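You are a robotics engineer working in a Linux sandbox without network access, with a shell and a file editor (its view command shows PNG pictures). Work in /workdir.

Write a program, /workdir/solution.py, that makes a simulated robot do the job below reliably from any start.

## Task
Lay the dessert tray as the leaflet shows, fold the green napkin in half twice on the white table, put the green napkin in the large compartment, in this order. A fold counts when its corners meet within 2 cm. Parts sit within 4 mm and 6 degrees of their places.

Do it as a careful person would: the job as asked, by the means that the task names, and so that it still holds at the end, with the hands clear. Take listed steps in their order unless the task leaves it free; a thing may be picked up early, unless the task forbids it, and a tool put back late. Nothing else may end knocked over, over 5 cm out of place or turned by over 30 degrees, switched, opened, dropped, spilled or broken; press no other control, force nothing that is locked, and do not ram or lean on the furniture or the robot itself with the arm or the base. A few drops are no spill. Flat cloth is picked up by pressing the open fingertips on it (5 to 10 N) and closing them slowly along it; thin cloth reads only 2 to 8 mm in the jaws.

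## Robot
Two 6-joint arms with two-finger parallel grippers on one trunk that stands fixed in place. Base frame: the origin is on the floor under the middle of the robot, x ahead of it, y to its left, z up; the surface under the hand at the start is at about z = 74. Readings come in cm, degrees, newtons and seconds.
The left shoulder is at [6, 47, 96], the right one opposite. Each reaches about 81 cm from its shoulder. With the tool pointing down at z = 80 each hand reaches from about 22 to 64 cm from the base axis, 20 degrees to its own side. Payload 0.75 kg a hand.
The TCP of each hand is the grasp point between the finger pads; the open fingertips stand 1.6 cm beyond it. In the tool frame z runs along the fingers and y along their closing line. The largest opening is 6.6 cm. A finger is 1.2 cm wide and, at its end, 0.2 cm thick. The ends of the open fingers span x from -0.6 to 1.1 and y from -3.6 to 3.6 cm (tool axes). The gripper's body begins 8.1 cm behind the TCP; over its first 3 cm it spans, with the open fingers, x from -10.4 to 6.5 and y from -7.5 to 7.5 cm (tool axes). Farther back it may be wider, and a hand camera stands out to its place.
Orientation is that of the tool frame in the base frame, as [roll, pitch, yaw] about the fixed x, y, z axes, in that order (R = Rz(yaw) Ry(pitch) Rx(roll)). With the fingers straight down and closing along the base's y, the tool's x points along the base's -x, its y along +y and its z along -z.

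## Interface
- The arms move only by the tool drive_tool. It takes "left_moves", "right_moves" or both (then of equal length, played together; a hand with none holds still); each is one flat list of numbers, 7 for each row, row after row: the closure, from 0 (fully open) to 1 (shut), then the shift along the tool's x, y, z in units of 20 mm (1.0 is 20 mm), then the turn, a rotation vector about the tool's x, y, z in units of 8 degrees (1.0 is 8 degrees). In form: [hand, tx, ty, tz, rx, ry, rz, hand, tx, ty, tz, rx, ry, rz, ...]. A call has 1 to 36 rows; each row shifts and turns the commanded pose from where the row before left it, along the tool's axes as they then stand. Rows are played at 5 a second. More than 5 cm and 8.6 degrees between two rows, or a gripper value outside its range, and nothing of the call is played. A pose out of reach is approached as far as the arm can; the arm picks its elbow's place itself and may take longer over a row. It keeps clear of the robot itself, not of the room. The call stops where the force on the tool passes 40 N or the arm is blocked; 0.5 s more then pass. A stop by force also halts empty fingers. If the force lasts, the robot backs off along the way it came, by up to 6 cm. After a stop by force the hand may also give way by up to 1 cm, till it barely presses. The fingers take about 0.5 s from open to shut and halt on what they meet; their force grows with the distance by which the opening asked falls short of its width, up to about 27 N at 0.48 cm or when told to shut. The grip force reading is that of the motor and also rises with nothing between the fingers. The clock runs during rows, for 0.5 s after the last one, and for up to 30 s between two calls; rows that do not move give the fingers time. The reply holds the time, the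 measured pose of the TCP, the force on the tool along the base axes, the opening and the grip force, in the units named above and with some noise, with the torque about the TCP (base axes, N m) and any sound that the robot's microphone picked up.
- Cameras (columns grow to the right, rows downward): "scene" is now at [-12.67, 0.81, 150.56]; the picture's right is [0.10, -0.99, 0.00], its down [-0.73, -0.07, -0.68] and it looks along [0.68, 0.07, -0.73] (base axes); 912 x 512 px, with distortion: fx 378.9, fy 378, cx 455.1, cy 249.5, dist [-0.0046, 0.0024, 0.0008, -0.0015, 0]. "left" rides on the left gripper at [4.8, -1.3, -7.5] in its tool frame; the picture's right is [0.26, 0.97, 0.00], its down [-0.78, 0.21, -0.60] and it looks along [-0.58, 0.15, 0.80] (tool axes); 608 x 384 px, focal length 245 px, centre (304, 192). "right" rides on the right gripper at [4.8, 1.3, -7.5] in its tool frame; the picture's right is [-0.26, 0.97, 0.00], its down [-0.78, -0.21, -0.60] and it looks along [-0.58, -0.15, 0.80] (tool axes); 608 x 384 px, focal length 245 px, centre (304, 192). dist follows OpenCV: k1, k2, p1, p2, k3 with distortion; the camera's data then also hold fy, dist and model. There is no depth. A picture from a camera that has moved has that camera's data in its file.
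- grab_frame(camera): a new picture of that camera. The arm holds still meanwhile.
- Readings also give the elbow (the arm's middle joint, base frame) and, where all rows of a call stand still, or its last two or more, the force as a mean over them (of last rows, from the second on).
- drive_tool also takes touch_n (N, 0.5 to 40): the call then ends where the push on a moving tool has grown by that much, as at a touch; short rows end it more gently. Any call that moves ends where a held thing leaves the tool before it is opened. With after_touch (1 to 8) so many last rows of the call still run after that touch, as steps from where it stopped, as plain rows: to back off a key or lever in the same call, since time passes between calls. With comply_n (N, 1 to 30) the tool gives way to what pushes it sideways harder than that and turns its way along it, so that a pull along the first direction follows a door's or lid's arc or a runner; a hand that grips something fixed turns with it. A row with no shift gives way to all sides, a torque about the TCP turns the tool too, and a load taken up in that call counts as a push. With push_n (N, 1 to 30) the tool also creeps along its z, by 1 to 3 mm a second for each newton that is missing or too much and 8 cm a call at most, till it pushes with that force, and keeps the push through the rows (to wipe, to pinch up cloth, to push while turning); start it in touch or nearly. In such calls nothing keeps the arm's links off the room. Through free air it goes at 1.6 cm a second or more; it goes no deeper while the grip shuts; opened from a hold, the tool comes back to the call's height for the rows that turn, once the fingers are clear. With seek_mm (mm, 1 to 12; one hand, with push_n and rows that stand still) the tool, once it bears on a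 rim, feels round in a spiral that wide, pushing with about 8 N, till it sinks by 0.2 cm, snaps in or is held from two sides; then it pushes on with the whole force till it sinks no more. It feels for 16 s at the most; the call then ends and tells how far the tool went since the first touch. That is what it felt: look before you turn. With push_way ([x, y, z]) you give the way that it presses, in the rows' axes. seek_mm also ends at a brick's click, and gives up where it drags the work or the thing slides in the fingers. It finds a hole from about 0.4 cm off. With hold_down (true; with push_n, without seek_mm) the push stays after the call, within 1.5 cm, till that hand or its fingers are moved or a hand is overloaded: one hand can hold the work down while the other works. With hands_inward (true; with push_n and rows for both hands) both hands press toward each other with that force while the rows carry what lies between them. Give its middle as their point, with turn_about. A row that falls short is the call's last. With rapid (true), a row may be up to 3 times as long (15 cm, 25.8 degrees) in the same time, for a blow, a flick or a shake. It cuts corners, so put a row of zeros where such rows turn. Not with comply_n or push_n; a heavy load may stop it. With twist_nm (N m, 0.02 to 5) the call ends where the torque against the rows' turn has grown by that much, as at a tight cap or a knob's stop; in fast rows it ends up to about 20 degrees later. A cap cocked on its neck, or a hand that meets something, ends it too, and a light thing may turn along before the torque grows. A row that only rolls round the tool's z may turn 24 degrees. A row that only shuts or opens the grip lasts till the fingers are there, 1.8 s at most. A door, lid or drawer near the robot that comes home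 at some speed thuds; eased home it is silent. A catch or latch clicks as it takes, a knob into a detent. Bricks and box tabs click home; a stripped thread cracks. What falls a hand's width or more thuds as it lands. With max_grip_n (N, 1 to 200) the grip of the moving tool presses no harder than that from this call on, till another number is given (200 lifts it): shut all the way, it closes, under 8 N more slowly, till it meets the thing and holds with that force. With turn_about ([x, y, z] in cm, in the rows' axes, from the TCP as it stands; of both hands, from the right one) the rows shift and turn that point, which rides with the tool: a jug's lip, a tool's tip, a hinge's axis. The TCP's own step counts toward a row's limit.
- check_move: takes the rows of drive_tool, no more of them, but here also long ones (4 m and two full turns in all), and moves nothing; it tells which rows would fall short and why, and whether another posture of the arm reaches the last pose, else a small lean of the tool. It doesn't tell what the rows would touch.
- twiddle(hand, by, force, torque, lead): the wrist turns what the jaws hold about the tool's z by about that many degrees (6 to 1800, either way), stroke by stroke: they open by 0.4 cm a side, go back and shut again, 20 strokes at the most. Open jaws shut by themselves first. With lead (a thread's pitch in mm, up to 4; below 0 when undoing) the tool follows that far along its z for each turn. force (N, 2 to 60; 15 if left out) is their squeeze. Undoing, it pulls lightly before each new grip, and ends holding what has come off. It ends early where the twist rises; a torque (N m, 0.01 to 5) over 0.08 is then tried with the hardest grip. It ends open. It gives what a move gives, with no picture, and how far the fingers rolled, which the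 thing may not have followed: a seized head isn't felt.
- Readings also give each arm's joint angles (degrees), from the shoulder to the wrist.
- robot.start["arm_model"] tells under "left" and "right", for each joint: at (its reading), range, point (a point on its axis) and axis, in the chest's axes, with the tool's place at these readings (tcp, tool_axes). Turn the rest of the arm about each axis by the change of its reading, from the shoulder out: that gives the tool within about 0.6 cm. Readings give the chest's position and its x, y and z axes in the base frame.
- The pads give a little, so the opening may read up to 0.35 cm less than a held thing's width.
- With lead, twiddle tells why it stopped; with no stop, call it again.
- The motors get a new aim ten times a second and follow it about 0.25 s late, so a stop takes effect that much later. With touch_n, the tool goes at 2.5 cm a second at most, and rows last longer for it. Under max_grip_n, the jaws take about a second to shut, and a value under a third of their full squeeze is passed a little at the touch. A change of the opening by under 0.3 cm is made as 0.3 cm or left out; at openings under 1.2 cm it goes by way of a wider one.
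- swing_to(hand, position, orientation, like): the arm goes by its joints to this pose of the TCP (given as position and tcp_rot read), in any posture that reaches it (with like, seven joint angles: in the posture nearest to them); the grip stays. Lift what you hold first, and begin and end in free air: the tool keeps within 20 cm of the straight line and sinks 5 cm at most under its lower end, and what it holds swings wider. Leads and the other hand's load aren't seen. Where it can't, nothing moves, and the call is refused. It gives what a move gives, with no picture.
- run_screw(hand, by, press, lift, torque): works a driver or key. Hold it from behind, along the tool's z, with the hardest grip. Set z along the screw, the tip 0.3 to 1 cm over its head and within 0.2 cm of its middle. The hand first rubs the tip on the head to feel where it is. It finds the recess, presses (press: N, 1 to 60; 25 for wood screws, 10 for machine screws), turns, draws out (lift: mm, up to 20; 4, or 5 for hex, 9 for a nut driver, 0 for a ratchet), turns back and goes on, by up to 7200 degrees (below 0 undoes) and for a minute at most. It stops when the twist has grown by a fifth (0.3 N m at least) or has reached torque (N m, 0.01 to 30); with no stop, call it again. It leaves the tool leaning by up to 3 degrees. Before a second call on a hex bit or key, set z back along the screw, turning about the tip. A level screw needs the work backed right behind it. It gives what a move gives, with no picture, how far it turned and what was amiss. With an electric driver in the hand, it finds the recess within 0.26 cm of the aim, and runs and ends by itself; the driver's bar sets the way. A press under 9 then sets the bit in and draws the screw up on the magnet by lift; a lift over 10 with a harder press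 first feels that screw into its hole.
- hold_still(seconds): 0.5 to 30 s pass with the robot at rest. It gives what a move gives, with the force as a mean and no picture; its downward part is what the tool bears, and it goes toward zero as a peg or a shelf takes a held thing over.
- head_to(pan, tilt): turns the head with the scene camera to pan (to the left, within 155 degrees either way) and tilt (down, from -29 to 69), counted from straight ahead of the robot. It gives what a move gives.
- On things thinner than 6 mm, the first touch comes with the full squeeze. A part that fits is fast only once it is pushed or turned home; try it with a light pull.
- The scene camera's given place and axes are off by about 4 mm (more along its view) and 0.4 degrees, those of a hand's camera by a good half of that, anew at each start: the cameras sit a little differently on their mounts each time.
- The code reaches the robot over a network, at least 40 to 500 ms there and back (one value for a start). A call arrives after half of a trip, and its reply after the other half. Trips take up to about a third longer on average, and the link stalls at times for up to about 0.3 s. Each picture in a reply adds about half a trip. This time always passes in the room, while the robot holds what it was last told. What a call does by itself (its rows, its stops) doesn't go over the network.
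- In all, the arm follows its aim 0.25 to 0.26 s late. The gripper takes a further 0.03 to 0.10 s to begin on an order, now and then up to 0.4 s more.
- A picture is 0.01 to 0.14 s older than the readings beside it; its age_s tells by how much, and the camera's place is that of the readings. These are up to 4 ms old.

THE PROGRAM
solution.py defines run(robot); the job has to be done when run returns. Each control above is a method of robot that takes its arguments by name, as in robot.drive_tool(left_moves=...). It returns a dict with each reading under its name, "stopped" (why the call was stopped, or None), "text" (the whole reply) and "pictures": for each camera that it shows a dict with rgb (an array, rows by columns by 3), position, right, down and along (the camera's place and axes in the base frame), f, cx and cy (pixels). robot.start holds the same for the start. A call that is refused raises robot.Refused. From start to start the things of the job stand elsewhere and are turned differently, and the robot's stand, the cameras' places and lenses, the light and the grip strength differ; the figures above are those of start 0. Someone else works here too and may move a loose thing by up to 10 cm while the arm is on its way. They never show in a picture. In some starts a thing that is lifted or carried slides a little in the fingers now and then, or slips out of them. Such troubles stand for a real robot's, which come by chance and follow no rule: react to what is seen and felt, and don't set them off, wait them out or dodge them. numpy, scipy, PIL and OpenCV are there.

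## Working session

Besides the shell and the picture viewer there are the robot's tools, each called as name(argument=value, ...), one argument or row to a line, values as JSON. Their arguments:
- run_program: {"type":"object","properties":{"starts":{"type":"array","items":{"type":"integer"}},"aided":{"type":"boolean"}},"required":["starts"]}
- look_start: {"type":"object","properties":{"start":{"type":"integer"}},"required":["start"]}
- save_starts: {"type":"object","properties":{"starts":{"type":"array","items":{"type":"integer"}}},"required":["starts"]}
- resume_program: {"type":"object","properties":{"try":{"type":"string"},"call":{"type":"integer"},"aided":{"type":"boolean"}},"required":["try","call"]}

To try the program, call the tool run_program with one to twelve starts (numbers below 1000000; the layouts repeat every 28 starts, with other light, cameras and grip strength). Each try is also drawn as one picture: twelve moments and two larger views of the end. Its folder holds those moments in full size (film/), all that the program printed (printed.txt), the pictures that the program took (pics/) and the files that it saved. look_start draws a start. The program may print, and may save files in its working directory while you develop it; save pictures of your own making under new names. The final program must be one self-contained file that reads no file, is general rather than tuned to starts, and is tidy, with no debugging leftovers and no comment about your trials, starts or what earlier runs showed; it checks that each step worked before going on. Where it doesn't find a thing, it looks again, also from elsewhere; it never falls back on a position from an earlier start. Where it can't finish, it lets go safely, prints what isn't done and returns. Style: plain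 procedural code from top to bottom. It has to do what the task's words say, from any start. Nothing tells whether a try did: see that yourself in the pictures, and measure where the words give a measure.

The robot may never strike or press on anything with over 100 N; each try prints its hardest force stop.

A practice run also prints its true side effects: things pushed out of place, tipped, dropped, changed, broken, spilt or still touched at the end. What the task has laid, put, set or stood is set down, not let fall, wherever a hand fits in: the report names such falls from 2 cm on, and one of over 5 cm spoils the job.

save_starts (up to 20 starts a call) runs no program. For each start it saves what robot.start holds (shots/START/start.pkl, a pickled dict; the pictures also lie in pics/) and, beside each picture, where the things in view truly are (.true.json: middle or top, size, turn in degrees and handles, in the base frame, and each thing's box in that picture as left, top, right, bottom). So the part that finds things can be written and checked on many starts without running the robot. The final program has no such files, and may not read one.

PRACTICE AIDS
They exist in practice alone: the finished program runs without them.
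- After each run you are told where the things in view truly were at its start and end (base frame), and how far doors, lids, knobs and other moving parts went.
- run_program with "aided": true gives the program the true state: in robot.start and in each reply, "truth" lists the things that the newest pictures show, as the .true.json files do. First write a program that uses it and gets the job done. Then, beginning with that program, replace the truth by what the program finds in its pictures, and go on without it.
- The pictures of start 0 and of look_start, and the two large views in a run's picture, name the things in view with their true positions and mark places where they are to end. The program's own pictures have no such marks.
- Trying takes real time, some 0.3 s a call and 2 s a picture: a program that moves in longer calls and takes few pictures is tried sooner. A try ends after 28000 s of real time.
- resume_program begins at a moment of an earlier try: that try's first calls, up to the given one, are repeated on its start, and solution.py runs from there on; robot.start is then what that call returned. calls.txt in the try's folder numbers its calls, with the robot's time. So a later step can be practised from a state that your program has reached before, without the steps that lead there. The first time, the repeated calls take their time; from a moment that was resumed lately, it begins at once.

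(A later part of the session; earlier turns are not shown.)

View /workdir/runs/062_start18/film.png

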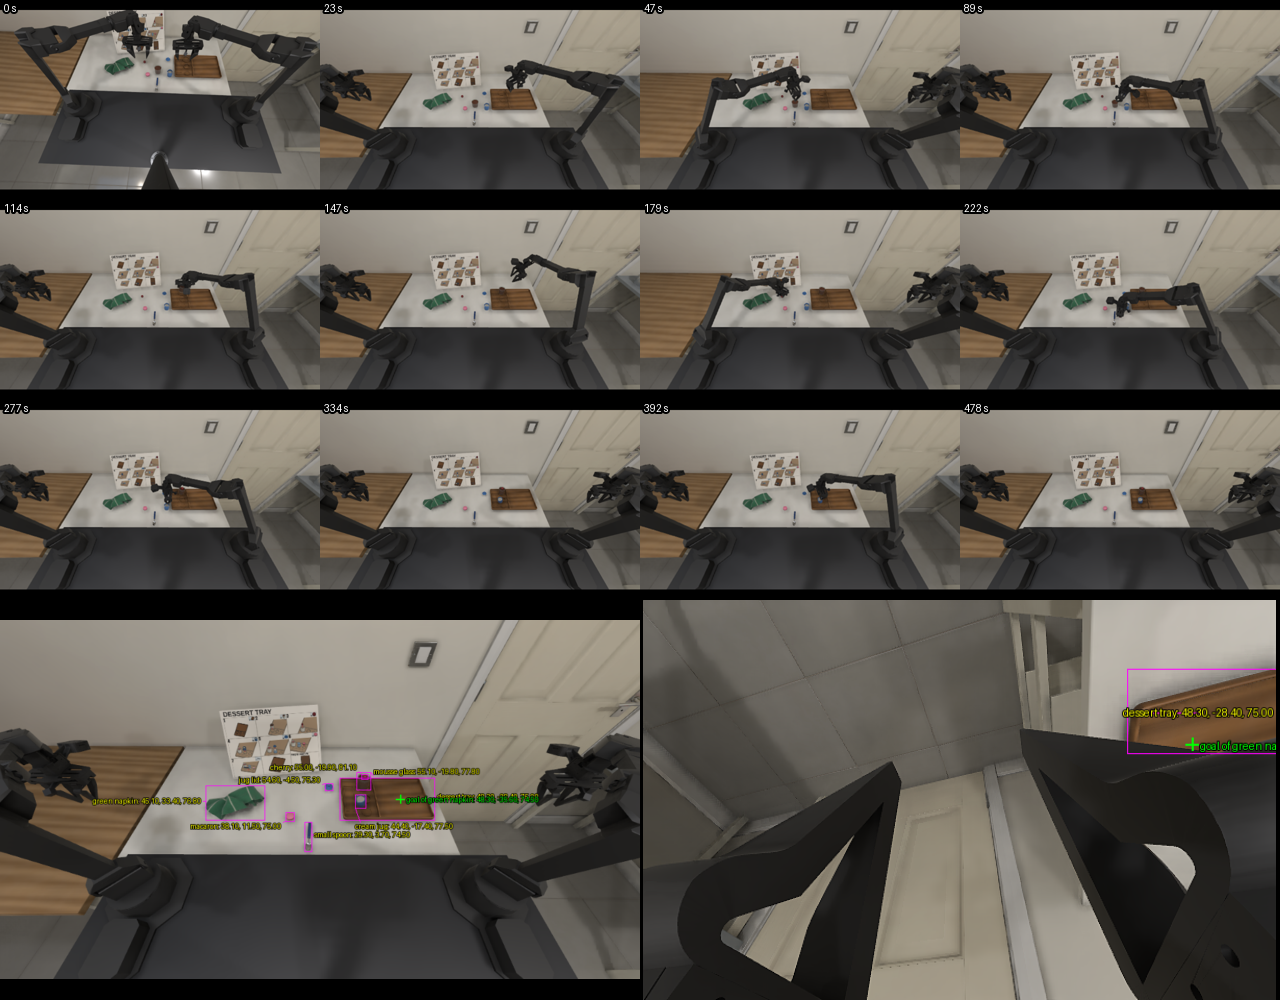

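```bash
cd /workdir/dev; cat p5_cloth.py
```

```text
# ---------------------------------------------------------------- seeing the napkin

SIZE = 33.4                                     # of the napkin
PINCH = 5.4                                     # opening from which cloth is pinched up
MARGIN = 1.0                                    # of cloth round each fingertip
PRESS = 0.4                                     # aiming so far under the table presses with 5 to 10 N
PATIENCE = 1800                                 # seconds after which the napkin is not spread out again
HAND_BODY = hand_points(0)[48:]
ANY_TURN = (0, 15, -15, 30, -30, 45, -45, 180, 150, -150)      # of the left hand from a corner's bisector
ALONG_SIDE = (-45,)                             # the jaws close along the napkin's side edge
SPAN = 30.0                                     # between hands that hold the napkin at both sides
DRAPE = [(0, 29), (0.05, 26.3), (0.23, 25), (0.43, 22), (0.65, 16), (0.87, 8), (1, 1.5)]    # share of the way, height
OPEN_ENOUGH = (0.52, 0.64, 0.7, 0.7, 0.72, 0.72, 0.72, 2)      # share of the napkin that must show to lay it afresh


def green_map(pic, z=TABLE + 0.2):
    green = from_above(pic, pic["green"] * (pic["fingers"] == 0), z) > 0.12
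    return cv2.morphologyEx(np.uint8(green), cv2.MORPH_CLOSE, disc(0.75)) > 0


def cloth_map(pic, z=TABLE + 0.2):
    """The cells of the table that the napkin covers in this picture."""
    labels = ndimage.label(green_map(pic, z))[0]
    return ndimage.binary_fill_holes(labels == 1 + np.bincount(labels.ravel(), minlength=2)[1:].argmax())


def find_napkin(z=TABLE + 0.2):
    """A scene picture with the empty hands out of the way, and the cells that the napkin covers in it."""
    park(*[hand for hand in SIDE if not holds_cloth(hand)])
    for pan in (0.0, 25.0, -25.0):
        turn_head(pan)
        L.tag='state'
        pic = look("scene")
        L.tag=''
        cloth = cloth_map(pic, z)
        if area(cloth) > 0.02:
            return pic, cloth
    raise Unfinished("the napkin is nowhere to be seen")


def outline(cloth):
    """Points round the cloth, a cell apart."""
    rings = cv2.findContours(np.uint8(cloth), cv2.RETR_EXTERNAL, cv2.CHAIN_APPROX_NONE)[0]
    ring = MAP_ORIGIN + CELL * max(rings, key=len)[:, 0, ::-1]
    ring = ndimage.gaussian_filter1d(ring, 1.2, axis=0, mode="wrap")
    length = np.cumsum(norm(ring - np.roll(ring, 1, 0)))
    return np.stack([np.interp(np.arange(0, length[-1], CELL), length, c, period=length[-1]) for c in ring.T], 1)


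def corners_of(ring):
    """The outline's corners: place, way inward, and how far each is from being sharp and square."""
    soft = ndimage.uniform_filter1d(ring, 5, axis=0, mode="wrap")
    a, b = np.roll(soft, 5, 0), np.roll(soft, -5, 0)
    u, v = unit(np.roll(soft, 14, 0) - a), unit(np.roll(soft, -14, 0) - b)
    angle = np.degrees(np.arctan2(cross(u, v), np.sum(u * v, 1))) * np.sign(-cross(ring, np.roll(ring, -1, 0)).sum()) % 360
    bend = norm(np.roll(ring, 10, 0) + np.roll(ring, -10, 0) - 2 * ring) * (angle < 150)
    found = []
    for k in np.flatnonzero((bend == ndimage.maximum_filter1d(bend, 17, mode="wrap")) & (bend > 1.5)):
        place = a[k] + u[k] * np.clip(cross(b[k] - a[k], v[k]) / cross(u[k], v[k]), -2, 0)
        found.append({"place": place, "inward": unit(u[k] + v[k]), "angle": angle[k], "index": k,
                      "blunt": norm(ring - place).min()})
    return found


def area(cloth):
    """How much of the table the napkin covers, as a share of its own size."""
    return cloth.sum() * (CELL / SIZE) ** 2


def square_of(cloth):
    """The middle, the sides, the heading and the fullness of the smallest rectangle round the cloth."""
    middle, sides, yaw = cv2.minAreaRect(np.float32(MAP_XY[cloth]))
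    sides = np.array(sides[::-1] if round(yaw / 90) % 2 else sides)
    return np.array(middle), sides, yaw - 90 * round(yaw / 90), cloth.sum() * CELL ** 2 / np.prod(sides + CELL)


def sharp_corner(cloth, signs):
    """Where the two edges beside this corner of the cloth would meet, and how far its tip is from there."""
    middle, sides, yaw, _ = square_of(cloth)
    F = rot_z(yaw)[:2, :2]
    inward = sides / 2 - (outline(cloth) - middle) @ F * signs
    edges = [inward[(abs(inward[:, 1 - k] - 5.5) < 2.5) & (inward[:, k] < 6), k] for k in (0, 1)]
    meeting = np.array([np.median(edge) if len(edge) else 6.0 for edge in edges])
    return middle + F @ ((sides / 2 - meeting) * signs), norm(inward[inward.sum(1).argmin()] - meeting - 0.2)


def stripe(pic, cloth, through, way, reach=4.0):
    """The points, from edge to edge, of the napkin's white stripe that runs this way near that place."""
    F, aside, along = rot_z(way)[:2, :2], np.arange(-reach - 0.75, reach + 0.8, CELL), np.arange(-22, 22, 2 * CELL)
    points = through + np.stack(np.meshgrid(along, aside, indexing="ij"), -1) @ F.T
    pale = np.log(0.06 + sample(pic["rgb"][..., 0], project(pic, np.dstack([points, np.full(points.shape[:2], TABLE + 0.3)]))))
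    points = points[:, 3:-3]
    score = np.clip(pale[:, 3:-3] - np.maximum(pale[:, :-6], pale[:, 6:]), 0, 0.4) * on_map(cloth, points)
    jump = 0.03 * (np.arange(score.shape[1])[:, None] - np.arange(score.shape[1])) ** 2
    for k in range(1, len(score)):
        score[k] += (score[k - 1] - jump).max(1)
    path = [score[-1].argmax()]
    for row in score[-2::-1]:
        path.append((row - jump[path[-1]]).argmax())
    line = ndimage.zoom(ndimage.gaussian_filter1d(points[np.arange(len(path)), path[::-1]], 1.5, axis=0), (4, 1), order=1)
    return line[on_map(cloth, line)]


def middle_stripe(pic, cloth):
    """The stripe across the middle of the napkin, if that lies flat enough, with its far corners sharp."""
    _, sides, yaw, fullness = square_of(cloth)
    (left, right), blunt = zip(*[sharp_corner(cloth, (1, side)) for side in (1, -1)])
    note("FLAT", sides, yaw, fullness, norm(left - right), np.array(blunt))
    if sides[0] < 25.5 or fullness < 0.82 or abs(yaw) > 15 or max(*blunt, SIZE - 1.1 - norm(left - right)) > S["tolerance"]:
        return None
    along = heading(left - right)
    out = rot_z(along - 90)[:2, 0]
    lines = [stripe(pic, cloth, (left + right) / 2 - k * SIZE / 4 * out, along, 2.75) for k in (1, 2)]
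    if min(len(line) for line in lines) < 200:
        return None
    chord = lines[1][-1] - lines[1][0]
    spacing = -np.diff([ends @ out for ends in [np.array([right, left])] + [line[[14, -15]] for line in lines]], axis=0)
    note("STRIPE", norm(chord), np.ptp(cross(lines[1], unit(chord))), heading(chord), spacing.ravel())
    straight = norm(chord) > 31.2 and np.ptp(cross(lines[1], unit(chord))) < 1.2
    return lines[1] if straight and abs(spacing - 8.1).max() < 1.2 else None


# ---------------------------------------------------------------- handling cloth

def fingertips(hand):
    p, R = tcp(hand)
    return p + R @ TIPS


def holds_cloth(*hands):
    return all(S["closure"][hand] == 1 and width(hand) > 0.11 for hand in hands)


def hand_pose(hand, place, yaw, level_tips=False, opening=0.0):
    """The cost and the pose of the most upright hand whose fingertips are at that place."""
    options = []
    for lean in (0, 10, -10, 20, -20, 30, -30, 40, 48, 56):
        R = tool_axes(yaw, lean, None if level_tips else bearing(hand, place))
        p = place - R @ TIPS + 0.47 * abs(R[2, 0]) * UP
        body, spare = p + hand_points(opening)[12:] @ R.T, ease(hand, p, R)
        blocked = spare < 0 or (body[:, 2] < on_map(S["relief"], body)).any()
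        options.append(((lean / 30) ** 2 + 4 * np.exp(-spare / 10) + 1000 * blocked, (p, R)))
    return min(options, key=lambda option: option[0])


def plan_pinch(hand, cloth, corner, turns):
    """The cost, spot and yaw of the pinch nearest to a corner that has both fingertips well on the cloth."""
    depth = CELL * ndimage.distance_transform_edt(cloth)
    spots = MAP_XY[(norm(MAP_XY - corner["place"]) < 9) & (depth > MARGIN)]
    plans = [(1000, None, None)]
    for turn in turns:
        yaw = heading(corner["inward"]) + SIDE[hand] * turn
        tip = PINCH / 2 * rot_z(yaw)[:2, 1]
        good = spots[np.minimum(on_map(depth, spots + tip), on_map(depth, spots - tip)) > MARGIN]
        if len(good):
            spot = good[norm(good - corner["place"]).argmin()]
            cost = hand_pose(hand, at(spot, TABLE), yaw, True, OPENING)[0]
            plans.append((cost + norm(spot - corner["place"]) / 2 + min(abs(turn) / 45, 2), spot, yaw))
    return min(plans, key=lambda plan: plan[0])


def hover(poses, cloth, opening=PINCH):
    """Bring the open hands over their poses; returns their pictures, or None if the napkin lies otherwise now."""
    for hand in poses:
        S["closure"][hand] = 1 - opening / OPENING
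    travel({hand: within_reach(hand, p + 4.5 * UP - R[:, 2], R) for hand, (p, R) in poses.items()}, alone=False)
    L.tag='above'
    pics = {hand: look(hand) for hand in poses}
    L.tag=''
    for hand, pic in pics.items():
        tips = poses[hand][0] + poses[hand][1] @ TIPS
        shown = (from_above(pic, pic["fingers"], tips[2], 1) == 0) & (norm(MAP_XY - tips[:2]) < 12)
        differ = (green_map(pic, tips[2] + 0.2) != cloth) & shown
        note("differ", CELL * ndimage.distance_transform_edt(differ).max())
        if cv2.erode(np.uint8(differ), disc(2.75)).any():
            return None
    return pics


def press_on(poses, exact=False):
    """Press the fingertips on the cloth."""
    move({hand: [(p + (1.2 if exact else 0.8) * UP, R)] for hand, (p, R) in poses.items()}, step=1.2, rest=1)
    for hand, (p, R) in poses.items() if exact else []:
        settle(hand, p + 0.7 * UP, -UP, within=0.1, press=1.4)
    free = {hand: S["reply"][hand + "_force"][2] for hand in poses}
    move({hand: [(p - PRESS * UP, R)] for hand, (p, R) in poses.items()}, step=0.5, rest=1)
    for _ in range(2):
        light = [hand for hand in poses if S["reply"][hand + "_force"][2] - free[hand] < 5]
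        if light:
            drive({hand: [np.r_[S["closure"][hand], -0.2 * UP @ poses[hand][1], 0, 0, 0]] for hand in light})
    [note("press", hand, "lean", int(np.degrees(np.arcsin(-R[2, 0]))), "f", S["reply"][hand + "_force"][2] - free[hand], (fingertips(hand) - p - R @ TIPS) @ rot_z(heading(-R[:, 0]))) for hand, (p, R) in poses.items()]


def sweep_jaws(hands, opening, shift, count):
    """Work the jaws while the hands shift."""
    closure, rows = 1 - opening / OPENING, {}
    for hand in hands:
        step = shift / count @ tcp(hand)[1] / 2
        rows[hand] = [np.r_[c, step, 0, 0, 0] for c in np.linspace(S["closure"][hand], closure, count + 1)[1:]]
        rows[hand] += [[closure, 0, 0, 0, 0, 0, 0]] * 2
        S["closure"][hand] = closure
    drive(rows)


def lift(hands, height):
    move({hand: [(tcp(hand)[0] + height * UP, tcp(hand)[1])] for hand in hands}, step=1.2)


def pinch(poses):
    """Press the open fingertips on the cloth and close them along it; tells whether it is held."""
    press_on(poses)
    if set_jaws(poses, 0, 4):
        set_jaws(poses, 0)
    lift(poses, 2.4)
    return holds_cloth(*poses)


def take_corners(cloth, corners, turns):
    """Pinch up a corner with each of these hands; tells whether they are held."""
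    poses = {}
    for hand, corner in corners.items():
        cost, spot, yaw = plan_pinch(hand, cloth, corner, turns)
        if cost >= 1000:
            return False
        S["twist"][hand] = wrap(yaw - heading(corner["inward"]))
        poses[hand] = hand_pose(hand, at(spot, TABLE), yaw, True, OPENING)[1]
    return bool(hover(poses, cloth)) and pinch(poses)


def hands_apart():
    return norm(fingertips("left") - fingertips("right"))


def let_go(*hands):
    """Lower what these hands hold to the table, open them and lift them clear."""
    high = [hand for hand in hands if holds_cloth(hand) and fingertips(hand)[2] > TABLE + 4]
    if high:
        guide([{hand: (at(np.maximum(fingertips(hand)[:2], [S["edge"] + 16, S["lane"] + 8]), z), heading(-tcp(hand)[1][:, 0]))
                for hand in high} for z in (fingertips(high[0])[2], TABLE + 3.5)])
    set_jaws(hands, PINCH, 3)
    move({hand: [within_reach(hand, tcp(hand)[0] + 5 * UP - 2 * tcp(hand)[1][:, 2], tcp(hand)[1])] for hand in hands}, step=1.5)


def guide(stops, step=2.0, rest=1):
    """Take the fingertips through places; each stop gives a hand's place and yaw. Tells whether the cloth got there."""
    routes = {hand: [hand_pose(hand, *stop[hand])[1] for stop in stops] for hand in stops[0]}
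    move({hand: way(hand, *route[0]) + route[1:] for hand, route in routes.items()}, step, rest)
    return holds_cloth(*routes) and all(norm(tcp(hand)[0] - routes[hand][-1][0]) < 5 for hand in routes)


def find_room():
    """Note the y at which the right hand can work clear of the tray, and how far out both hands can go."""
    S["relief"] = cv2.dilate(relief(without=NAPKIN), disc(1.5))
    rows = (MAP_XY[:, 0, 0] > S["edge"] + 2) & (MAP_XY[:, 0, 0] < S["edge"] + 30)
    taken = (S["relief"][rows] > TABLE).any(0) & (MAP_XY[0, :, 1] < 0)
    S["lane"] = max(MAP_XY[0, taken, 1].max(initial=-99) + 6.5, -6.0)
    S["far"] = min(60, 45.5 + before_leaflet(np.linspace([50, -10], [50, 30])).min())


def trail():
    """Let the napkin hang from the left hand, then draw it out along the table, so that a corner trails."""
    start, out = np.array([S["edge"] + 7, S["lane"] + 2]), rot_z(68)[:2, 0]
    yaw = -100 + S["twist"]["left"]
    return (guide([{"left": (at(fingertips("left"), TABLE + 16), heading(-tcp("left")[1][:, 0]))}], 3.5, 0)
            and guide([{"left": (at(start + 6 * out, TABLE + 42), yaw)}], 3.5, 3)
            and guide([{"left": (at(start + far * out, TABLE + z), yaw)} for far, z in ((0, 39), (17, 22), (35, 3), (38, 1))], 2.5))


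def abreast(x, z, span):
    """A stop with both hands side by side, z above the table."""
    return {hand: (np.array([x, S["lane"] + span * (hand == "left"), TABLE + z]), -45 * SIDE[hand] + S["twist"][hand])
            for hand in SIDE}


def hang_and_lay(span, inward=False, release=True):
    """Lift the napkin with both hands, hold it taut and lay it down, away from the robot or toward it.

    The edge that hung free comes to lie flat: nearest if it is laid outward, farthest if it is laid inward.
    """
    if inward:
        first, last = min(S["edge"] + 37, S["far"] + 2), S["edge"] + 5.5
    else:
        first, last = S["edge"] + 0.5, min(S["edge"] + 31, S["far"] - 1)
    lifted = {hand: (at(fingertips(hand), TABLE + 16), heading(-tcp(hand)[1][:, 0])) for hand in SIDE}
    laid = (guide([lifted], 3.0, 0) and guide([abreast(first + (last - first) / 8, 33, span)], 3.0, 3)
            and guide([abreast(first + share * (last - first), z, span) for share, z in DRAPE], 2.5))
    S["laid inward"] = laid and inward
    if laid and release:
        set_jaws(SIDE, PINCH, 2)
        guide([abreast(last + (-1 if inward else 2), 6, span)], 1.5, 0)
    return laid


def fetch(cloth):
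    """Bring the napkin to the middle of the table with the hand that reaches it better."""
    depth = CELL * ndimage.distance_transform_edt(cloth)
    spots = [at(spot, TABLE + TRAY_FLOOR * on_tray(at(spot, 0))) for spot in MAP_XY[depth > min(3.5, 0.7 * depth.max())]]
    plans = [(*hand_pose(hand, spot, bearing(hand, spot), True, OPENING), hand)
             for hand in SIDE for spot in spots[::1 + len(spots) // 40]]
    cost, pose, hand = min(plans, key=lambda plan: plan[0])
    if cost >= 1000:
        raise Unfinished("the napkin is out of reach")
    if hover({hand: pose}, cloth) and pinch({hand: pose}):
        there = np.array([S["edge"] + 16, 14.0 - 4 * SIDE[hand]])
        guide([{hand: (at(place, TABLE + z), bearing(hand, place))}
               for place, z in ((fingertips(hand), 14), (at(pose[0], 0) * [0.9, 1, 1], 38), (there, 38), (there, 4))], 3.0)
    let_go(hand)


def take_next_corner(cloth, corners, shortest):
    """With the napkin held, take a further corner and lay the napkin down by both; tells whether that went well.

    The right hand takes the corner farthest from the left one; then the left hand changes to a corner next to that.
    """
    both = holds_cloth(*SIDE)
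    hand, other, turns = ("left", "right", ALONG_SIDE) if both else ("right", "left", ANY_TURN)
    costs = []
    for corner in corners:
        far = norm(corner["place"] - fingertips(other)[:2])
        costs.append((abs(far - 28) if both else -far) / 2 + abs(corner["angle"] - 90) / 10 + 2 * corner["blunt"]
                     + plan_pinch(hand, cloth, corner, turns)[0] / 2 + 1000 * (far < (21 if both else shortest)))
    if not holds_cloth(other) or min(costs, default=100) >= 100 or area(cloth) > 0.52:
        return False
    if both:
        let_go(hand)
    return (take_corners(cloth, {hand: corners[np.argmin(costs)]}, turns)
            and hang_and_lay(min(hands_apart() + 4, 27.5) if both else min(hands_apart() + 2.5, 37), release=both))


def lay_afresh(cloth):
    """Take the two nearest corners and lay the napkin down anew; tells whether they were fit for that."""
    ring = outline(cloth)
    near = {hand: {"place": ring[(ring @ [1, -SIDE[hand]]).argmin()], "inward": unit(np.array([1, -SIDE[hand]]))}
            for hand in SIDE}
    apart = norm(near["left"]["place"] - near["right"]["place"])
    if not 24 < apart < 36 or any(plan_pinch(hand, cloth, near[hand], ALONG_SIDE)[0] > 100 for hand in SIDE):
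        return False
    inward = apart > 31.0 and not S["laid inward"]
    note("PASS", apart, inward)
    if not (take_corners(cloth, near, ALONG_SIDE) and hang_and_lay(np.interp(hands_apart(), (23, 29.7), (26, SPAN)), inward)):
        let_go(*SIDE)
    return True


def take_tip(cloth, corners, away_from):
    """Take the napkin with the left hand by a tip far from that place, and trail it."""
    ring = outline(cloth)
    tips = corners + [{"place": p, "inward": unit(ring.mean(0) - p)} for p in ring[::20]]
    costs = [plan_pinch("left", cloth, tip, ANY_TURN)[0] - norm(tip["place"] - away_from) for tip in tips]
    if min(costs) > 100:
        fetch(cloth)
    elif not (take_corners(cloth, {"left": tips[np.argmin(costs)]}, ANY_TURN) and trail()):
        let_go("left")


def spread_out(anew):
    """Open the napkin out till it lies flat; returns the cells that it covers and its middle stripe."""
    passes, last_hold = 0, None
    while S["reply"]["t"] < S["time up"]:
        held = [hand for hand in SIDE if holds_cloth(hand)]
        pic, cloth = find_napkin()
        corners = [corner for corner in corners_of(outline(cloth))
                   if all(norm(corner["place"] - fingertips(hand)[:2]) > 12 for hand in held)]
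        note("STATE", S["reply"]["t"], held, area(cloth), [(c['place'].round().tolist(), int(c['angle'])) for c in corners])
        line = middle_stripe(pic, cloth) if S["laid inward"] and not anew and area(cloth) > 0.7 else None
        if line is not None:
            return cloth, line
        if held:
            went_well = take_next_corner(cloth, corners, 30 if last_hold is None else 24.5)
            last_hold = None if went_well or len(held) == 2 else fingertips(held[0])[:2]
            if not went_well:
                let_go(*SIDE)
        elif area(cloth) > OPEN_ENOUGH[passes] and lay_afresh(cloth):
            passes, S["tolerance"] = passes + 1, min(S["tolerance"] + 0.2 * S["laid inward"], 1.8)
        else:
            passes = 0
            take_tip(cloth, corners, MAP_XY[cloth].mean(0) if last_hold is None else last_hold)
        anew = False
    raise Unfinished("the napkin could not be spread out")
```

```bash
cd /workdir/dev; cat p6_fold.py
```

```text
# ---------------------------------------------------------------- folding the napkin

BORDER = 0.6                                    # a pale stripe runs along two of the napkin's edges
LAG = np.array([-0.1, 0.5])                     # of the outermost corner, which has the longest way round the second fold
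# How the first fold is laid down: share of the way still to go, height, roll of the hands.
LAYING = [(1, 17, 8), (0.96, 15, 12), (0.8, 13.9, 20), (0.59, 13.1, 28), (0.43, 11.8, 36), (0.26, 9, 40), (0.09, 5, 40),
          (0, 1.5, 40)]
# How the left end is swung over: slant of the hinge, angle round it, distance from the middle, roll of the hand.
SWING = [(45, 45, 15, 25), (42, 90, 15, 0), (32, 120, 15, 0), (22, 135, 15, 0), (12, 147, 15, 0), (4, 160, 15, 15),
         (0, 172, 15.2, 30), (-0.5, 180, 15.3, 35)]


def ridge_poses(hand, stops):
    """The poses with which a hand takes its end of a ridge through stops (middle, way, length, roll), or None."""
    poses, former, inward = [], None, -90 * SIDE[hand]
    for middle, along, span, wish in stops:
        options = []
        for lean, roll in itertools.product(range(-16, 49, 8), range(-50, 51, 10) if poses else [0]):
            F = rot_z(along - 90) @ rot_y(-roll)
            R = F @ tool_axes(inward, lean)
            p = middle + SIDE[hand] * span / 2 * F[:, 1] - R @ TIPS + 0.47 * abs(np.sin(np.radians(lean))) * UP
            spare, body = ease(hand, p, R), p + HAND_BODY @ R.T
            if spare > 0 and (body[:, 2] > on_map(S["relief"], body) + 0.5).all():
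                cost = (lean / 40) ** 2 + ((roll - wish) / 25) ** 2 + 4 * np.exp(-spare / 8)
                options.append((cost + (((lean - former) / 20) ** 2 if poses else 0), lean, (p, R)))
        if not options:
            return None
        _, former, pose = min(options, key=lambda option: option[0])
        poses.append(pose)
    return poses


def stripe_offset(pic, place, along, reach):
    """How far beyond that place, seen from the robot, a stripe runs across; NaN if there is no cloth."""
    line = (stripe(pic, green_map(pic), place, along, reach) - place) @ rot_z(along - 90)[:2, :2]
    offsets = line[abs(line[:, 1]) < 1.0, 0]
    return np.median(offsets) if len(offsets) else np.nan


def pale_side(pics, cloth, way):
    """1 if the napkin's edge that faces this way has the pale border, -1 if the opposite one has, 0 if neither shows."""
    votes, ring, steps = [0.0], outline(cloth), np.arange(-1.5, 2.5, 0.05)
    for side in (1, -1):
        out = side * rot_z(way)[:2, 0]
        edge = ring[(abs(unit(np.roll(ring, 4, 0) - np.roll(ring, -4, 0)) @ out) < 0.35) & ((ring - ring.mean(0)) @ out > 0)]
        rays = edge[:, None] + steps[:, None] * out
        for pic in pics:
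            pixels = project(pic, np.dstack([rays, np.full(rays.shape[:2], TABLE + 0.2)]))
            red, green = sample(pic["rgb"][..., 0], pixels), sample(pic["green"], pixels) > 0.2
            clear = ~sample(pic["fingers"], pixels, 1).any(1) & green[:, :5].all(1) & ~green[:, -20:].any(1)
            ends = len(steps) - green[clear, ::-1].argmax(1)
            if len(ends) > 5:                   # an edge that is tucked under shows no border either
                shade = np.median([ray[end + 8] / ray[end + 15] for ray, end in zip(red[clear], ends)])
                note("shade", way, side, pic["camera"], len(ends), shade)
                votes.append(side * np.clip(0.86 - shade, -0.03 - 0.01 * side, 0.1))
    return np.sign(sum(votes))


def pinched_evenly(hand, along):
    """Tells whether the stripes on both sides of the pinch are equally far from it."""
    L.tag='pinched'
    pic, tips, out = look(hand), fingertips(hand)[:2], rot_z(along - 90)[:2, 0]
    L.tag=''
    both = [stripe_offset(pic, tips + 6 * side * out, along, 2.75) for side in (1, -1)]
    note("EVEN", hand, np.array(both) + [6, -6], "w", width(hand))
    return abs(sum(both)) < 1.4 and abs(both[0]) < 2


def pinch_stripe(poses, spots, along, pics):
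    """Pinch up both ends of the middle stripe, each again if need be; tells whether both are held squarely."""
    out = rot_z(along - 90)[:, 0]
    for _ in range(3):
        offsets = {hand: stripe_offset(pic, spots[hand], along, 3.5) for hand, pic in pics.items()}
        note("OFFSETS", offsets)
        if np.isnan(sum(offsets.values())):
            break
        pinches = {hand: (poses[hand][0] + (offsets[hand] - 0.15) * out, poses[hand][1]) for hand in pics}
        press_on(pinches, exact=True)
        if set_jaws(pinches, 0, 4):
            set_jaws(pinches, 0)
        move({hand: [(p + UP, R)] for hand, (p, R) in pinches.items()}, rest=1)
        amiss = {hand: pinches[hand] for hand in pinches if not (holds_cloth(hand) and pinched_evenly(hand, along))}
        if not amiss:
            return holds_cloth(*SIDE)
        for hand in amiss:
            if holds_cloth(hand):               # opened on the table, the fingers smooth the pinch out again
                press_on({hand: amiss[hand]})
        set_jaws(amiss, PINCH, 2)
        move({hand: [(p + 4.5 * UP - R[:, 2], R)] for hand, (p, R) in amiss.items()}, step=1.5, rest=1)
        L.tag='above'
        pics = {hand: look(hand) for hand in amiss}
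        L.tag=''
    let_go(*SIDE)
    return False


def fold_once(cloth, line):
    """Lift the napkin by its middle stripe till the halves hang together, and lay them down on their side.

    Both hands keep hold of the fold, which ends nearest to the robot. Tells whether that went well.
    """
    spots = {hand: line[abs(norm(line - line[end]) - 1.5).argmin()] for hand, end in (("left", -1), ("right", 0))}
    middle, chord = (spots["left"] + spots["right"]) / 2, spots["left"] - spots["right"]
    along, end = heading(chord), np.array([max(36.5, S["edge"] + 5), max(12, S["lane"] + SPAN / 2)])
    stops = [(at(middle, TABLE), along, norm(chord), 0),
             (at(0.8 * middle + 0.2 * (end + [19, 0]), TABLE + 13), 0.8 * along + 18, SPAN, 0)]
    stops += [(at(end + [share * min(23, S["far"] - end[0]), 0], TABLE + z), 90, SPAN, roll) for share, z, roll in LAYING]
    poses = {hand: ridge_poses(hand, stops) for hand in SIDE}
    note("FOLD", middle, norm(chord), along, S["far"], S["lane"], [bool(p) for p in poses.values()])
    pics = all(poses.values()) and hover({hand: poses[hand][0] for hand in SIDE}, cloth)
    if not pics:
        return False
    S["border"] = BORDER * np.array([pale_side(pics.values(), cloth, way) for way in (along - 90, along)])
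    note("BORDER", S["border"], true_border())
    if not pinch_stripe({hand: poses[hand][0] for hand in SIDE}, spots, along, pics):
        return False
    lift(SIDE, 1.5)
    for leg, rest in ((slice(1, 3), 5), (slice(3, None), 1)):
        if holds_cloth(*SIDE):
            move({hand: poses[hand][leg] for hand in SIDE}, step=1.5, rest=rest)
    snapshot('strip', 'left', 'right', 'scene')
    return holds_cloth(*SIDE) and strip_is_even()


def strip_is_even():
    """Tells whether the open edges of the folded napkin lie straight, a quarter's length beyond the top stripe."""
    pic, cloth = find_napkin()
    middle = (fingertips("left") + fingertips("right"))[:2] / 2
    line = stripe(pic, cloth, middle + [6, 0], 90, 3.0) - middle
    line = line[abs(line[:, 1]) < 11]
    if len(line) < 100:
        return False
    ys = np.linspace(-14.5, 14.5, 15)
    ends = np.array([CELL * np.flatnonzero(on_map(cloth, middle + [0, y] + np.outer(np.arange(90), [CELL, 0]))).max(initial=0)
                     for y in ys])
    beyond = ends - np.polyval(np.polyfit(line[:, 1], line[:, 0], 1), ys)
    note("STRIP", ends[[0, 7, -1]], beyond.round(1))
    return 6.6 < beyond.min() and beyond.max() < 10.0 and abs(ends[0] - ends[-1]) < 2.0


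def swing_pose(middle, slant, angle, distance, roll):
    hinge = rot_z(slant) @ rot_x(angle) @ rot_z(-slant)
    tips = at(middle, TABLE) + distance * hinge @ rot_z(80)[:, 0]
    tips[2] = max(tips[2], TABLE + 1.2)
    for lag in range(0, 90, 5):                 # the wrist cannot roll quite as far as the cloth turns
        R = rot_y(-roll) @ tool_axes(heading(-hinge[:, 1]) + lag, 10 * (slant < 44), bearing("left", tips))
        if -120 < inverse("left", tips - R @ TIPS, R)[5] < 163:
            break
    return tips - R @ TIPS, R


def slip_off(hand, away):
    """Open the hand a little and draw it back off the fold."""
    set_jaws([hand], 2.0, 2)
    p, R = tcp(hand)
    move({hand: [(p - 5 * R[:, 2] - unit(at(R[:, 2], 0)), R), (p - 6 * R[:, 2] + away, R)]}, step=2.0)


def top_corner(pic, cloth, near, border):
    """Where the open corner of the uppermost layer lies, going by its two stripes; near is a guess."""
    corner = np.full(2, np.nan)
    for axis, sign in ((0, 1), (1, -1)):
        line = stripe(pic, cloth, near + SIZE / 4 * np.array([-1, 1]), 90 * (1 - axis), 3.0) - near
        along, aside = line[:, 1 - axis], line[:, axis]
        used = abs(sign * along - 6.5) < 5
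        if used.sum() > 30:
            corner[axis] = np.polyval(np.polyfit(along[used], aside[used], 1), 2 * sign) + sign * SIZE / 4 + border[axis] / 2
    return near + corner


def fold_again(allowance):
    """Let go of the folded napkin's right end, and swing its left end over till the corners lie on each other.

    Tells whether they do; if not, the left hand keeps hold.
    """
    middle = (fingertips("left") + fingertips("right"))[:2] / 2 - [2.2, 0]
    slip_off("right", [0, -22, 12])
    goal = top_corner(*find_napkin(), middle + [SIZE / 2, -SIZE / 2], S["border"]) + LAG
    note("GOAL", goal - LAG, true_corners())
    if np.isnan(goal).any():
        return False
    shift, first = np.array([-0.5, S["border"][1] + 0.4]), 0
    for swing in range(3):
        move({"left": [swing_pose(middle + shift * [min(k / 4, 1), min(k, 1)], *SWING[k])
                       for k in [*range(len(SWING) - 2, first, -1)] * bool(first) + [*range(first, len(SWING))]]}, step=1.5)
        pic, cloth = find_napkin()
        miss = goal - top_corner(pic, cloth, goal, -S["border"])
        beyond = (MAP_XY[cloth] - goal + miss) * [1, -1]
        peeping = beyond[(beyond > -3.5).all(1)].max(initial=0)         # of the layers below
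        note("SWUNG", shift, "miss", miss, "peep", peeping, true_corners())
        if miss[1] > 0.9 and swing < 2:         # gone too far: the crease only rolls back when it is opened wide
            shift, first = shift + [0, min(miss[1], 1.5)], 1
        elif 0.75 < -miss @ [0.85, 0.5] < 4 and swing < 2:
            shift, first = shift + 0.6 * (miss - [0, 0.8 * miss[0]]), 3
        else:
            break
    if not (holds_cloth("left") and abs(miss).max() < 1.25 + allowance and peeping < 0.9 + allowance):
        snapshot('square', 'left')
        return False
    slip_off("left", [0, 0, 8])
    snapshot('square', 'left', 'scene')
    return True


def shake_out():
    """Give up a crooked fold; if the left hand still has it, the napkin is trailed from there."""
    S["twist"]["left"] = -45
    if holds_cloth(*SIDE):
        slip_off("right", [0, -22, 12])
    if not (holds_cloth("left") and trail()):
        let_go(*SIDE)


def is_folded(cloth, size):
    """Tells whether the napkin still has the outline of a square of that size."""
    _, sides, _, fullness = square_of(cloth)
    note("SQUARE", *square_of(cloth))
    return 14 < sides.min() and sides.max() < min(size + 1.6, 19.8) and fullness > 0.8


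# ---------------------------------------------------------------- putting the napkin on the tray

LOWER_TIP = TIPS + [0, 3.47, 0]                 # of the open hand that lies on its side
BITE = 3.0                                      # how far that fingertip slides under the napkin
RAISED = 4.5                                    # height of the fingers that takes the front corners over the rim
TRAILING = 11.0                                 # drawn by its edge, the napkin pivots this far behind the fingers


def side_pose(place, toward, slope, point=TIPS):
    """The cost and the pose of the right hand on its side, its fingers pointing about that way at about that slope."""
    options = []
    for steeper, lag, tilt in itertools.product(range(0, 50, 5), range(-45, 31, 5), (0, 10, 20)):
        R = rot_y(-tilt) @ rot_z(toward + lag) @ rot_y(slope + steeper - 90) @ tool_axes(90)
        p = place - R @ point
        body, spare = p + HAND_BODY @ R.T, min(ease("right", p, R), 100 - inverse("right", p, R)[5])
        blocked = spare < 0 or (body[:, 2] < on_map(S["relief"], body) + 1).any()
        cost = (steeper / 15) ** 2 + (lag / 15) ** 2 + (tilt / 8) ** 2 + 4 * np.exp(-spare / 8)
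        options.append((cost + 1000 * blocked, (p, R)))
    return min(options, key=lambda option: option[0])


def green_share(pic, places):
    """The share of these places on the table, as far as the picture shows them, that the napkin covers."""
    pixels = project(pic, places + 0.3 * UP)
    shown = sample(pic["fingers"], pixels, 1) == 0
    return np.sum((sample(pic["green"], pixels) > 0.1) & shown, -1) / np.maximum(shown.sum(-1), 1)


def scoop(cloth, attempt):
    """Slide one finger under the folded napkin's near edge and lift it; tells whether all the layers are held."""
    middle, sides, yaw, _ = square_of(cloth)
    inward, aside = rot_z(yaw).T[:2]
    edge = at(middle, TABLE) - sides[0] / 2 * inward + (0, 1.5, -1.5)[attempt % 3] * aside
    cost, (p, R) = side_pose(edge, yaw + 8, np.interp(edge[0], (31, 37), (46, 34)) + S["steeper"], LOWER_TIP)
    note("SCOOP", cost, edge, R[:, 2])
    if cost > 6 or abs(yaw) > 20:
        nudge(cloth, at(middle, TABLE), np.clip([max(35, S["edge"] + 4), S["lane"] + 9, TABLE] - edge, -5, 5), -yaw)
        return False
    S["closure"]["right"] = 0.0
    travel({"right": side_pose(edge + 10 * UP, yaw + 8, 70)[1]})
    if move({"right": [(p - 1.2 * inward + 2.5 * UP, R)]}, step=2.0, rest=1):
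        S["steeper"] += 4
        return False
    depths = np.arange(-2.5, 4, 0.1)
    grid = edge + depths[:, None, None] * inward + np.linspace(-3, 1, 9)[:, None] * aside
    L.tag='gathered'
    covered = green_share(look("right"), grid) > 0.5
    L.tag=''
    note("edge at", depths[covered.argmax()], covered.mean())
    if covered[:5].any() or covered[-15:].mean() < 0.7:
        return False
    p = p + (depths[covered.argmax()] - 0.2) * inward
    move({"right": [(p - 1.2 * inward + 0.8 * UP, R), (p - 1.2 * inward - 0.3 * UP, R)]}, step=0.6, rest=1)
    note("low", S["reply"]["right_force"], tcp("right")[0] - p)
    move({"right": [(p - 0.6 * inward - 0.35 * UP, R), (p + BITE * inward - 0.3 * UP, R)]}, step=0.4)
    set_jaws(["right"], 0, 5)
    move({"right": [(at(fingertips("right") + inward, TABLE + 7) - R @ TIPS, R)]}, step=1.2, rest=1)
    L.tag='gathered'
    under = at(fingertips("right"), TABLE) - 1.8 * inward + np.linspace(-6.5, -4, 11)[:, None] * aside
    left_lying = green_share(look("right"), under)
    L.tag=''
    note("GATHER w", width("right"), "left lying", left_lying)
    if holds_cloth("right") and left_lying < 0.85:
        return True
    move({"right": [(at(p + BITE * inward + R @ LOWER_TIP, TABLE + 1.4) - R @ TIPS, R)]}, step=1.2)
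    slip_off("right", [0, 0, 8])
    return False


def tow(yaw):
    """Draw the napkin round and into the large compartment, with its front lifted over the rim."""
    pivot = fingertips("right")[:2] + (TRAILING - 2.5) * rot_z(yaw)[:2, 0]
    entry = rot_z(270 + np.clip(wrap(S["tray"][2], 90), -8, 10))[:2, 0]
    start, end = pivot - [0, 2.3], from_tray(COMPARTMENT)[:2] - 7.3 * entry - [1.5, 0]
    bend, length = end - 0.4 * norm(end - start) * entry, norm(end - start)
    first = heading(bend - start) % 360
    stops = [(pivot + t * (start - pivot), 180 + yaw + t * (first - 180 - yaw), 2.0) for t in np.linspace(0, 1, 8)]
    for t in np.linspace(0, 1, int(length / 2))[1:]:
        a, b = start + t * (bend - start), bend + t * (end - bend)
        stops.append((a + t * (b - a), heading(b - a), np.interp((1 - t) * length, (0, 2, 8, 19, 24), (2.4, 3.5, RAISED, RAISED, 2))))
    plans = [side_pose(at(place + (TRAILING - 0.55 * (z - 2)) * rot_z(ahead)[:2, 0], TABLE + z), ahead + 183,
                       min(62 + 10 * k, 85)) for k, (place, ahead, z) in enumerate(stops)]
    note("TOW", pivot, end, first, np.array([plan[0] for plan in plans]).round(1))
    for leg in (plans[:8], plans[8:-10], plans[-10:]):
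        if holds_cloth("right"):
            move({"right": [pose for _, pose in leg]}, step=1.2, rest=1)
        snapshot('towed', 'right', 'scene')
    sweep_jaws(["right"], 3.6, at(1.8 * entry, 0.3), 3)
    p, R = tcp("right")
    move({"right": [(p + at(1.5 * entry, 1.5), R), (p + at(1.5 * entry, 7), R)]}, step=1.0)


def nudge(cloth, place, shift, turn=0.0):
    """Press on the folded napkin and slide and turn it as a whole; tells whether a hand got to it."""
    plans = []
    for hand, yaw in itertools.product(SIDE, range(0, 360, 30)):
        costs, poses = zip(*[hand_pose(hand, place + t * shift + 0.1 * UP, yaw + t * turn, True, OPENING)
                             for t in np.linspace(0, 1, 2 + int(abs(turn) / 20))])
        rolled = inverse(hand, *poses[-1])[5] - inverse(hand, *poses[0])[5]
        plans.append((max(costs) + 1000 * (abs(rolled) > 180), poses, hand))
    cost, poses, hand = min(plans, key=lambda plan: plan[0])
    note("NUDGE", cost, hand, place, shift, turn, heading(-poses[0][1][:, 0]))
    if cost >= 1000 or not hover({hand: poses[0]}, cloth, OPENING):
        return False
    move({hand: [(poses[0][0] + 1.2 * UP, poses[0][1]), *poses]}, step=0.6, rest=1)
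    note("nudged f", S["reply"][hand + "_force"], fingertips(hand)[2])
    lift([hand], 4)
    return True


def stow():
    """Bring the folded napkin into the large compartment; tells whether it lies there, still folded.

    It is first turned so that the round edge of the second fold, which wraps all the layers, faces the robot.
    """
    S["steeper"], turned, folded_size = 0, False, None
    for attempt in range(10):
        take_stock([])
        _, cloth = find_napkin()
        middle, sides, yaw, _ = square_of(cloth)
        folded_size = folded_size or sides.max()
        if not on_tray(at(middle, 0)):
            snapshot('ready')
            if not is_folded(cloth, folded_size):
                return False
            slide_tray(S["berth"], 3.0)
            find_room()
            if not turned:
                turned = nudge(cloth, at(middle, TABLE), np.zeros(3), 95 - yaw)
            elif scoop(cloth, attempt - 1):
                tow(yaw)
            continue
        _, cloth = find_napkin(TABLE + TRAY_FLOOR + 0.4)
        snapshot('stowed')
        points = in_tray(np.c_[MAP_XY[cloth], np.zeros(cloth.sum())])[:, :2] - COMPARTMENT[:2]
        note("INSIDE", points.min(0), points.max(0))
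        if not is_folded(cloth, folded_size) or abs(points).max() < 10.6:
            return is_folded(cloth, folded_size)
        off = rot_z(S["tray"][2]) @ at((points.min(0) + points.max(0)) / 2, 0)
        nudge(cloth, from_tray(COMPARTMENT) + off - 3 * unit(off), -off)
    raise Unfinished("the folded napkin could not be brought into the large compartment")


def do_napkin():
    """Spread, fold and stow the napkin, beginning anew whenever a fold comes out crooked."""
    S.update({"time up": S["reply"]["t"] + PATIENCE, "tolerance": 0.8, "laid inward": False})
    allowance = 0.0
    find_room()
    for attempt in itertools.count():
        if not fold_once(*spread_out(anew=attempt % 3 == 2)):
            shake_out()
        elif not fold_again(allowance):
            allowance = min(allowance + 0.15, 0.4)
            shake_out()
        elif stow():
            return


# ---------------------------------------------------------------- the job

def put_right(within):
    """Lay again whichever of the parts that no deep ring holds has left its place."""
    names = [CHERRY, LID, MACARON, SPOON]
    for k, name in enumerate(names):
        if not still_sits(name, within):
            lay(name, names[k:])


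def do_job():
    survey()
    home, names = S["tray"], list(PARTS)
    slide_tray(tray_for_laying())
    for k, name in enumerate(names):
        lay(name, names[k:])
    take_stock([])
    snapshot('laid')
    S["berth"] = tray_for_napkin(home)
    unturned = tray_pose(from_tray(COMPARTMENT, S["berth"]), home[2])
    slide_tray(unturned)
    slide_tray(S["berth"], 3.0)
    if norm(S["tray"] - home) > 2:
        put_right(0.3)
    set_jaws(SIDE, OPENING, max_grip_n=200)
    snapshot('laid')
    do_napkin()
    slide_tray(unturned, 8.0, 22)
    slide_tray(home, 3.5, 22)
    snapshot('laid')
    put_right(0.4)
    park(*SIDE)
    snapshot('laid')
    snapshot('stowed')


def give_up():
    """Set down whatever the hands hold, and take them clear."""
    for hand in SIDE:
        if S["closure"][hand] == 1:
            p, R = tcp(hand)
            move({hand: [(at(p, TABLE + TIP + 0.5), R)]}, step=0.4, touch_n=8)
            set_jaws([hand], min(width(hand) + 1.5, OPENING))
            lift([hand], 8)
    park(*SIDE)


def run(robot):
    begin(robot)
    try:
        do_job()
    except (Unfinished, robot.Refused) as trouble:
        print("Not done:", trouble)
        give_up()
```

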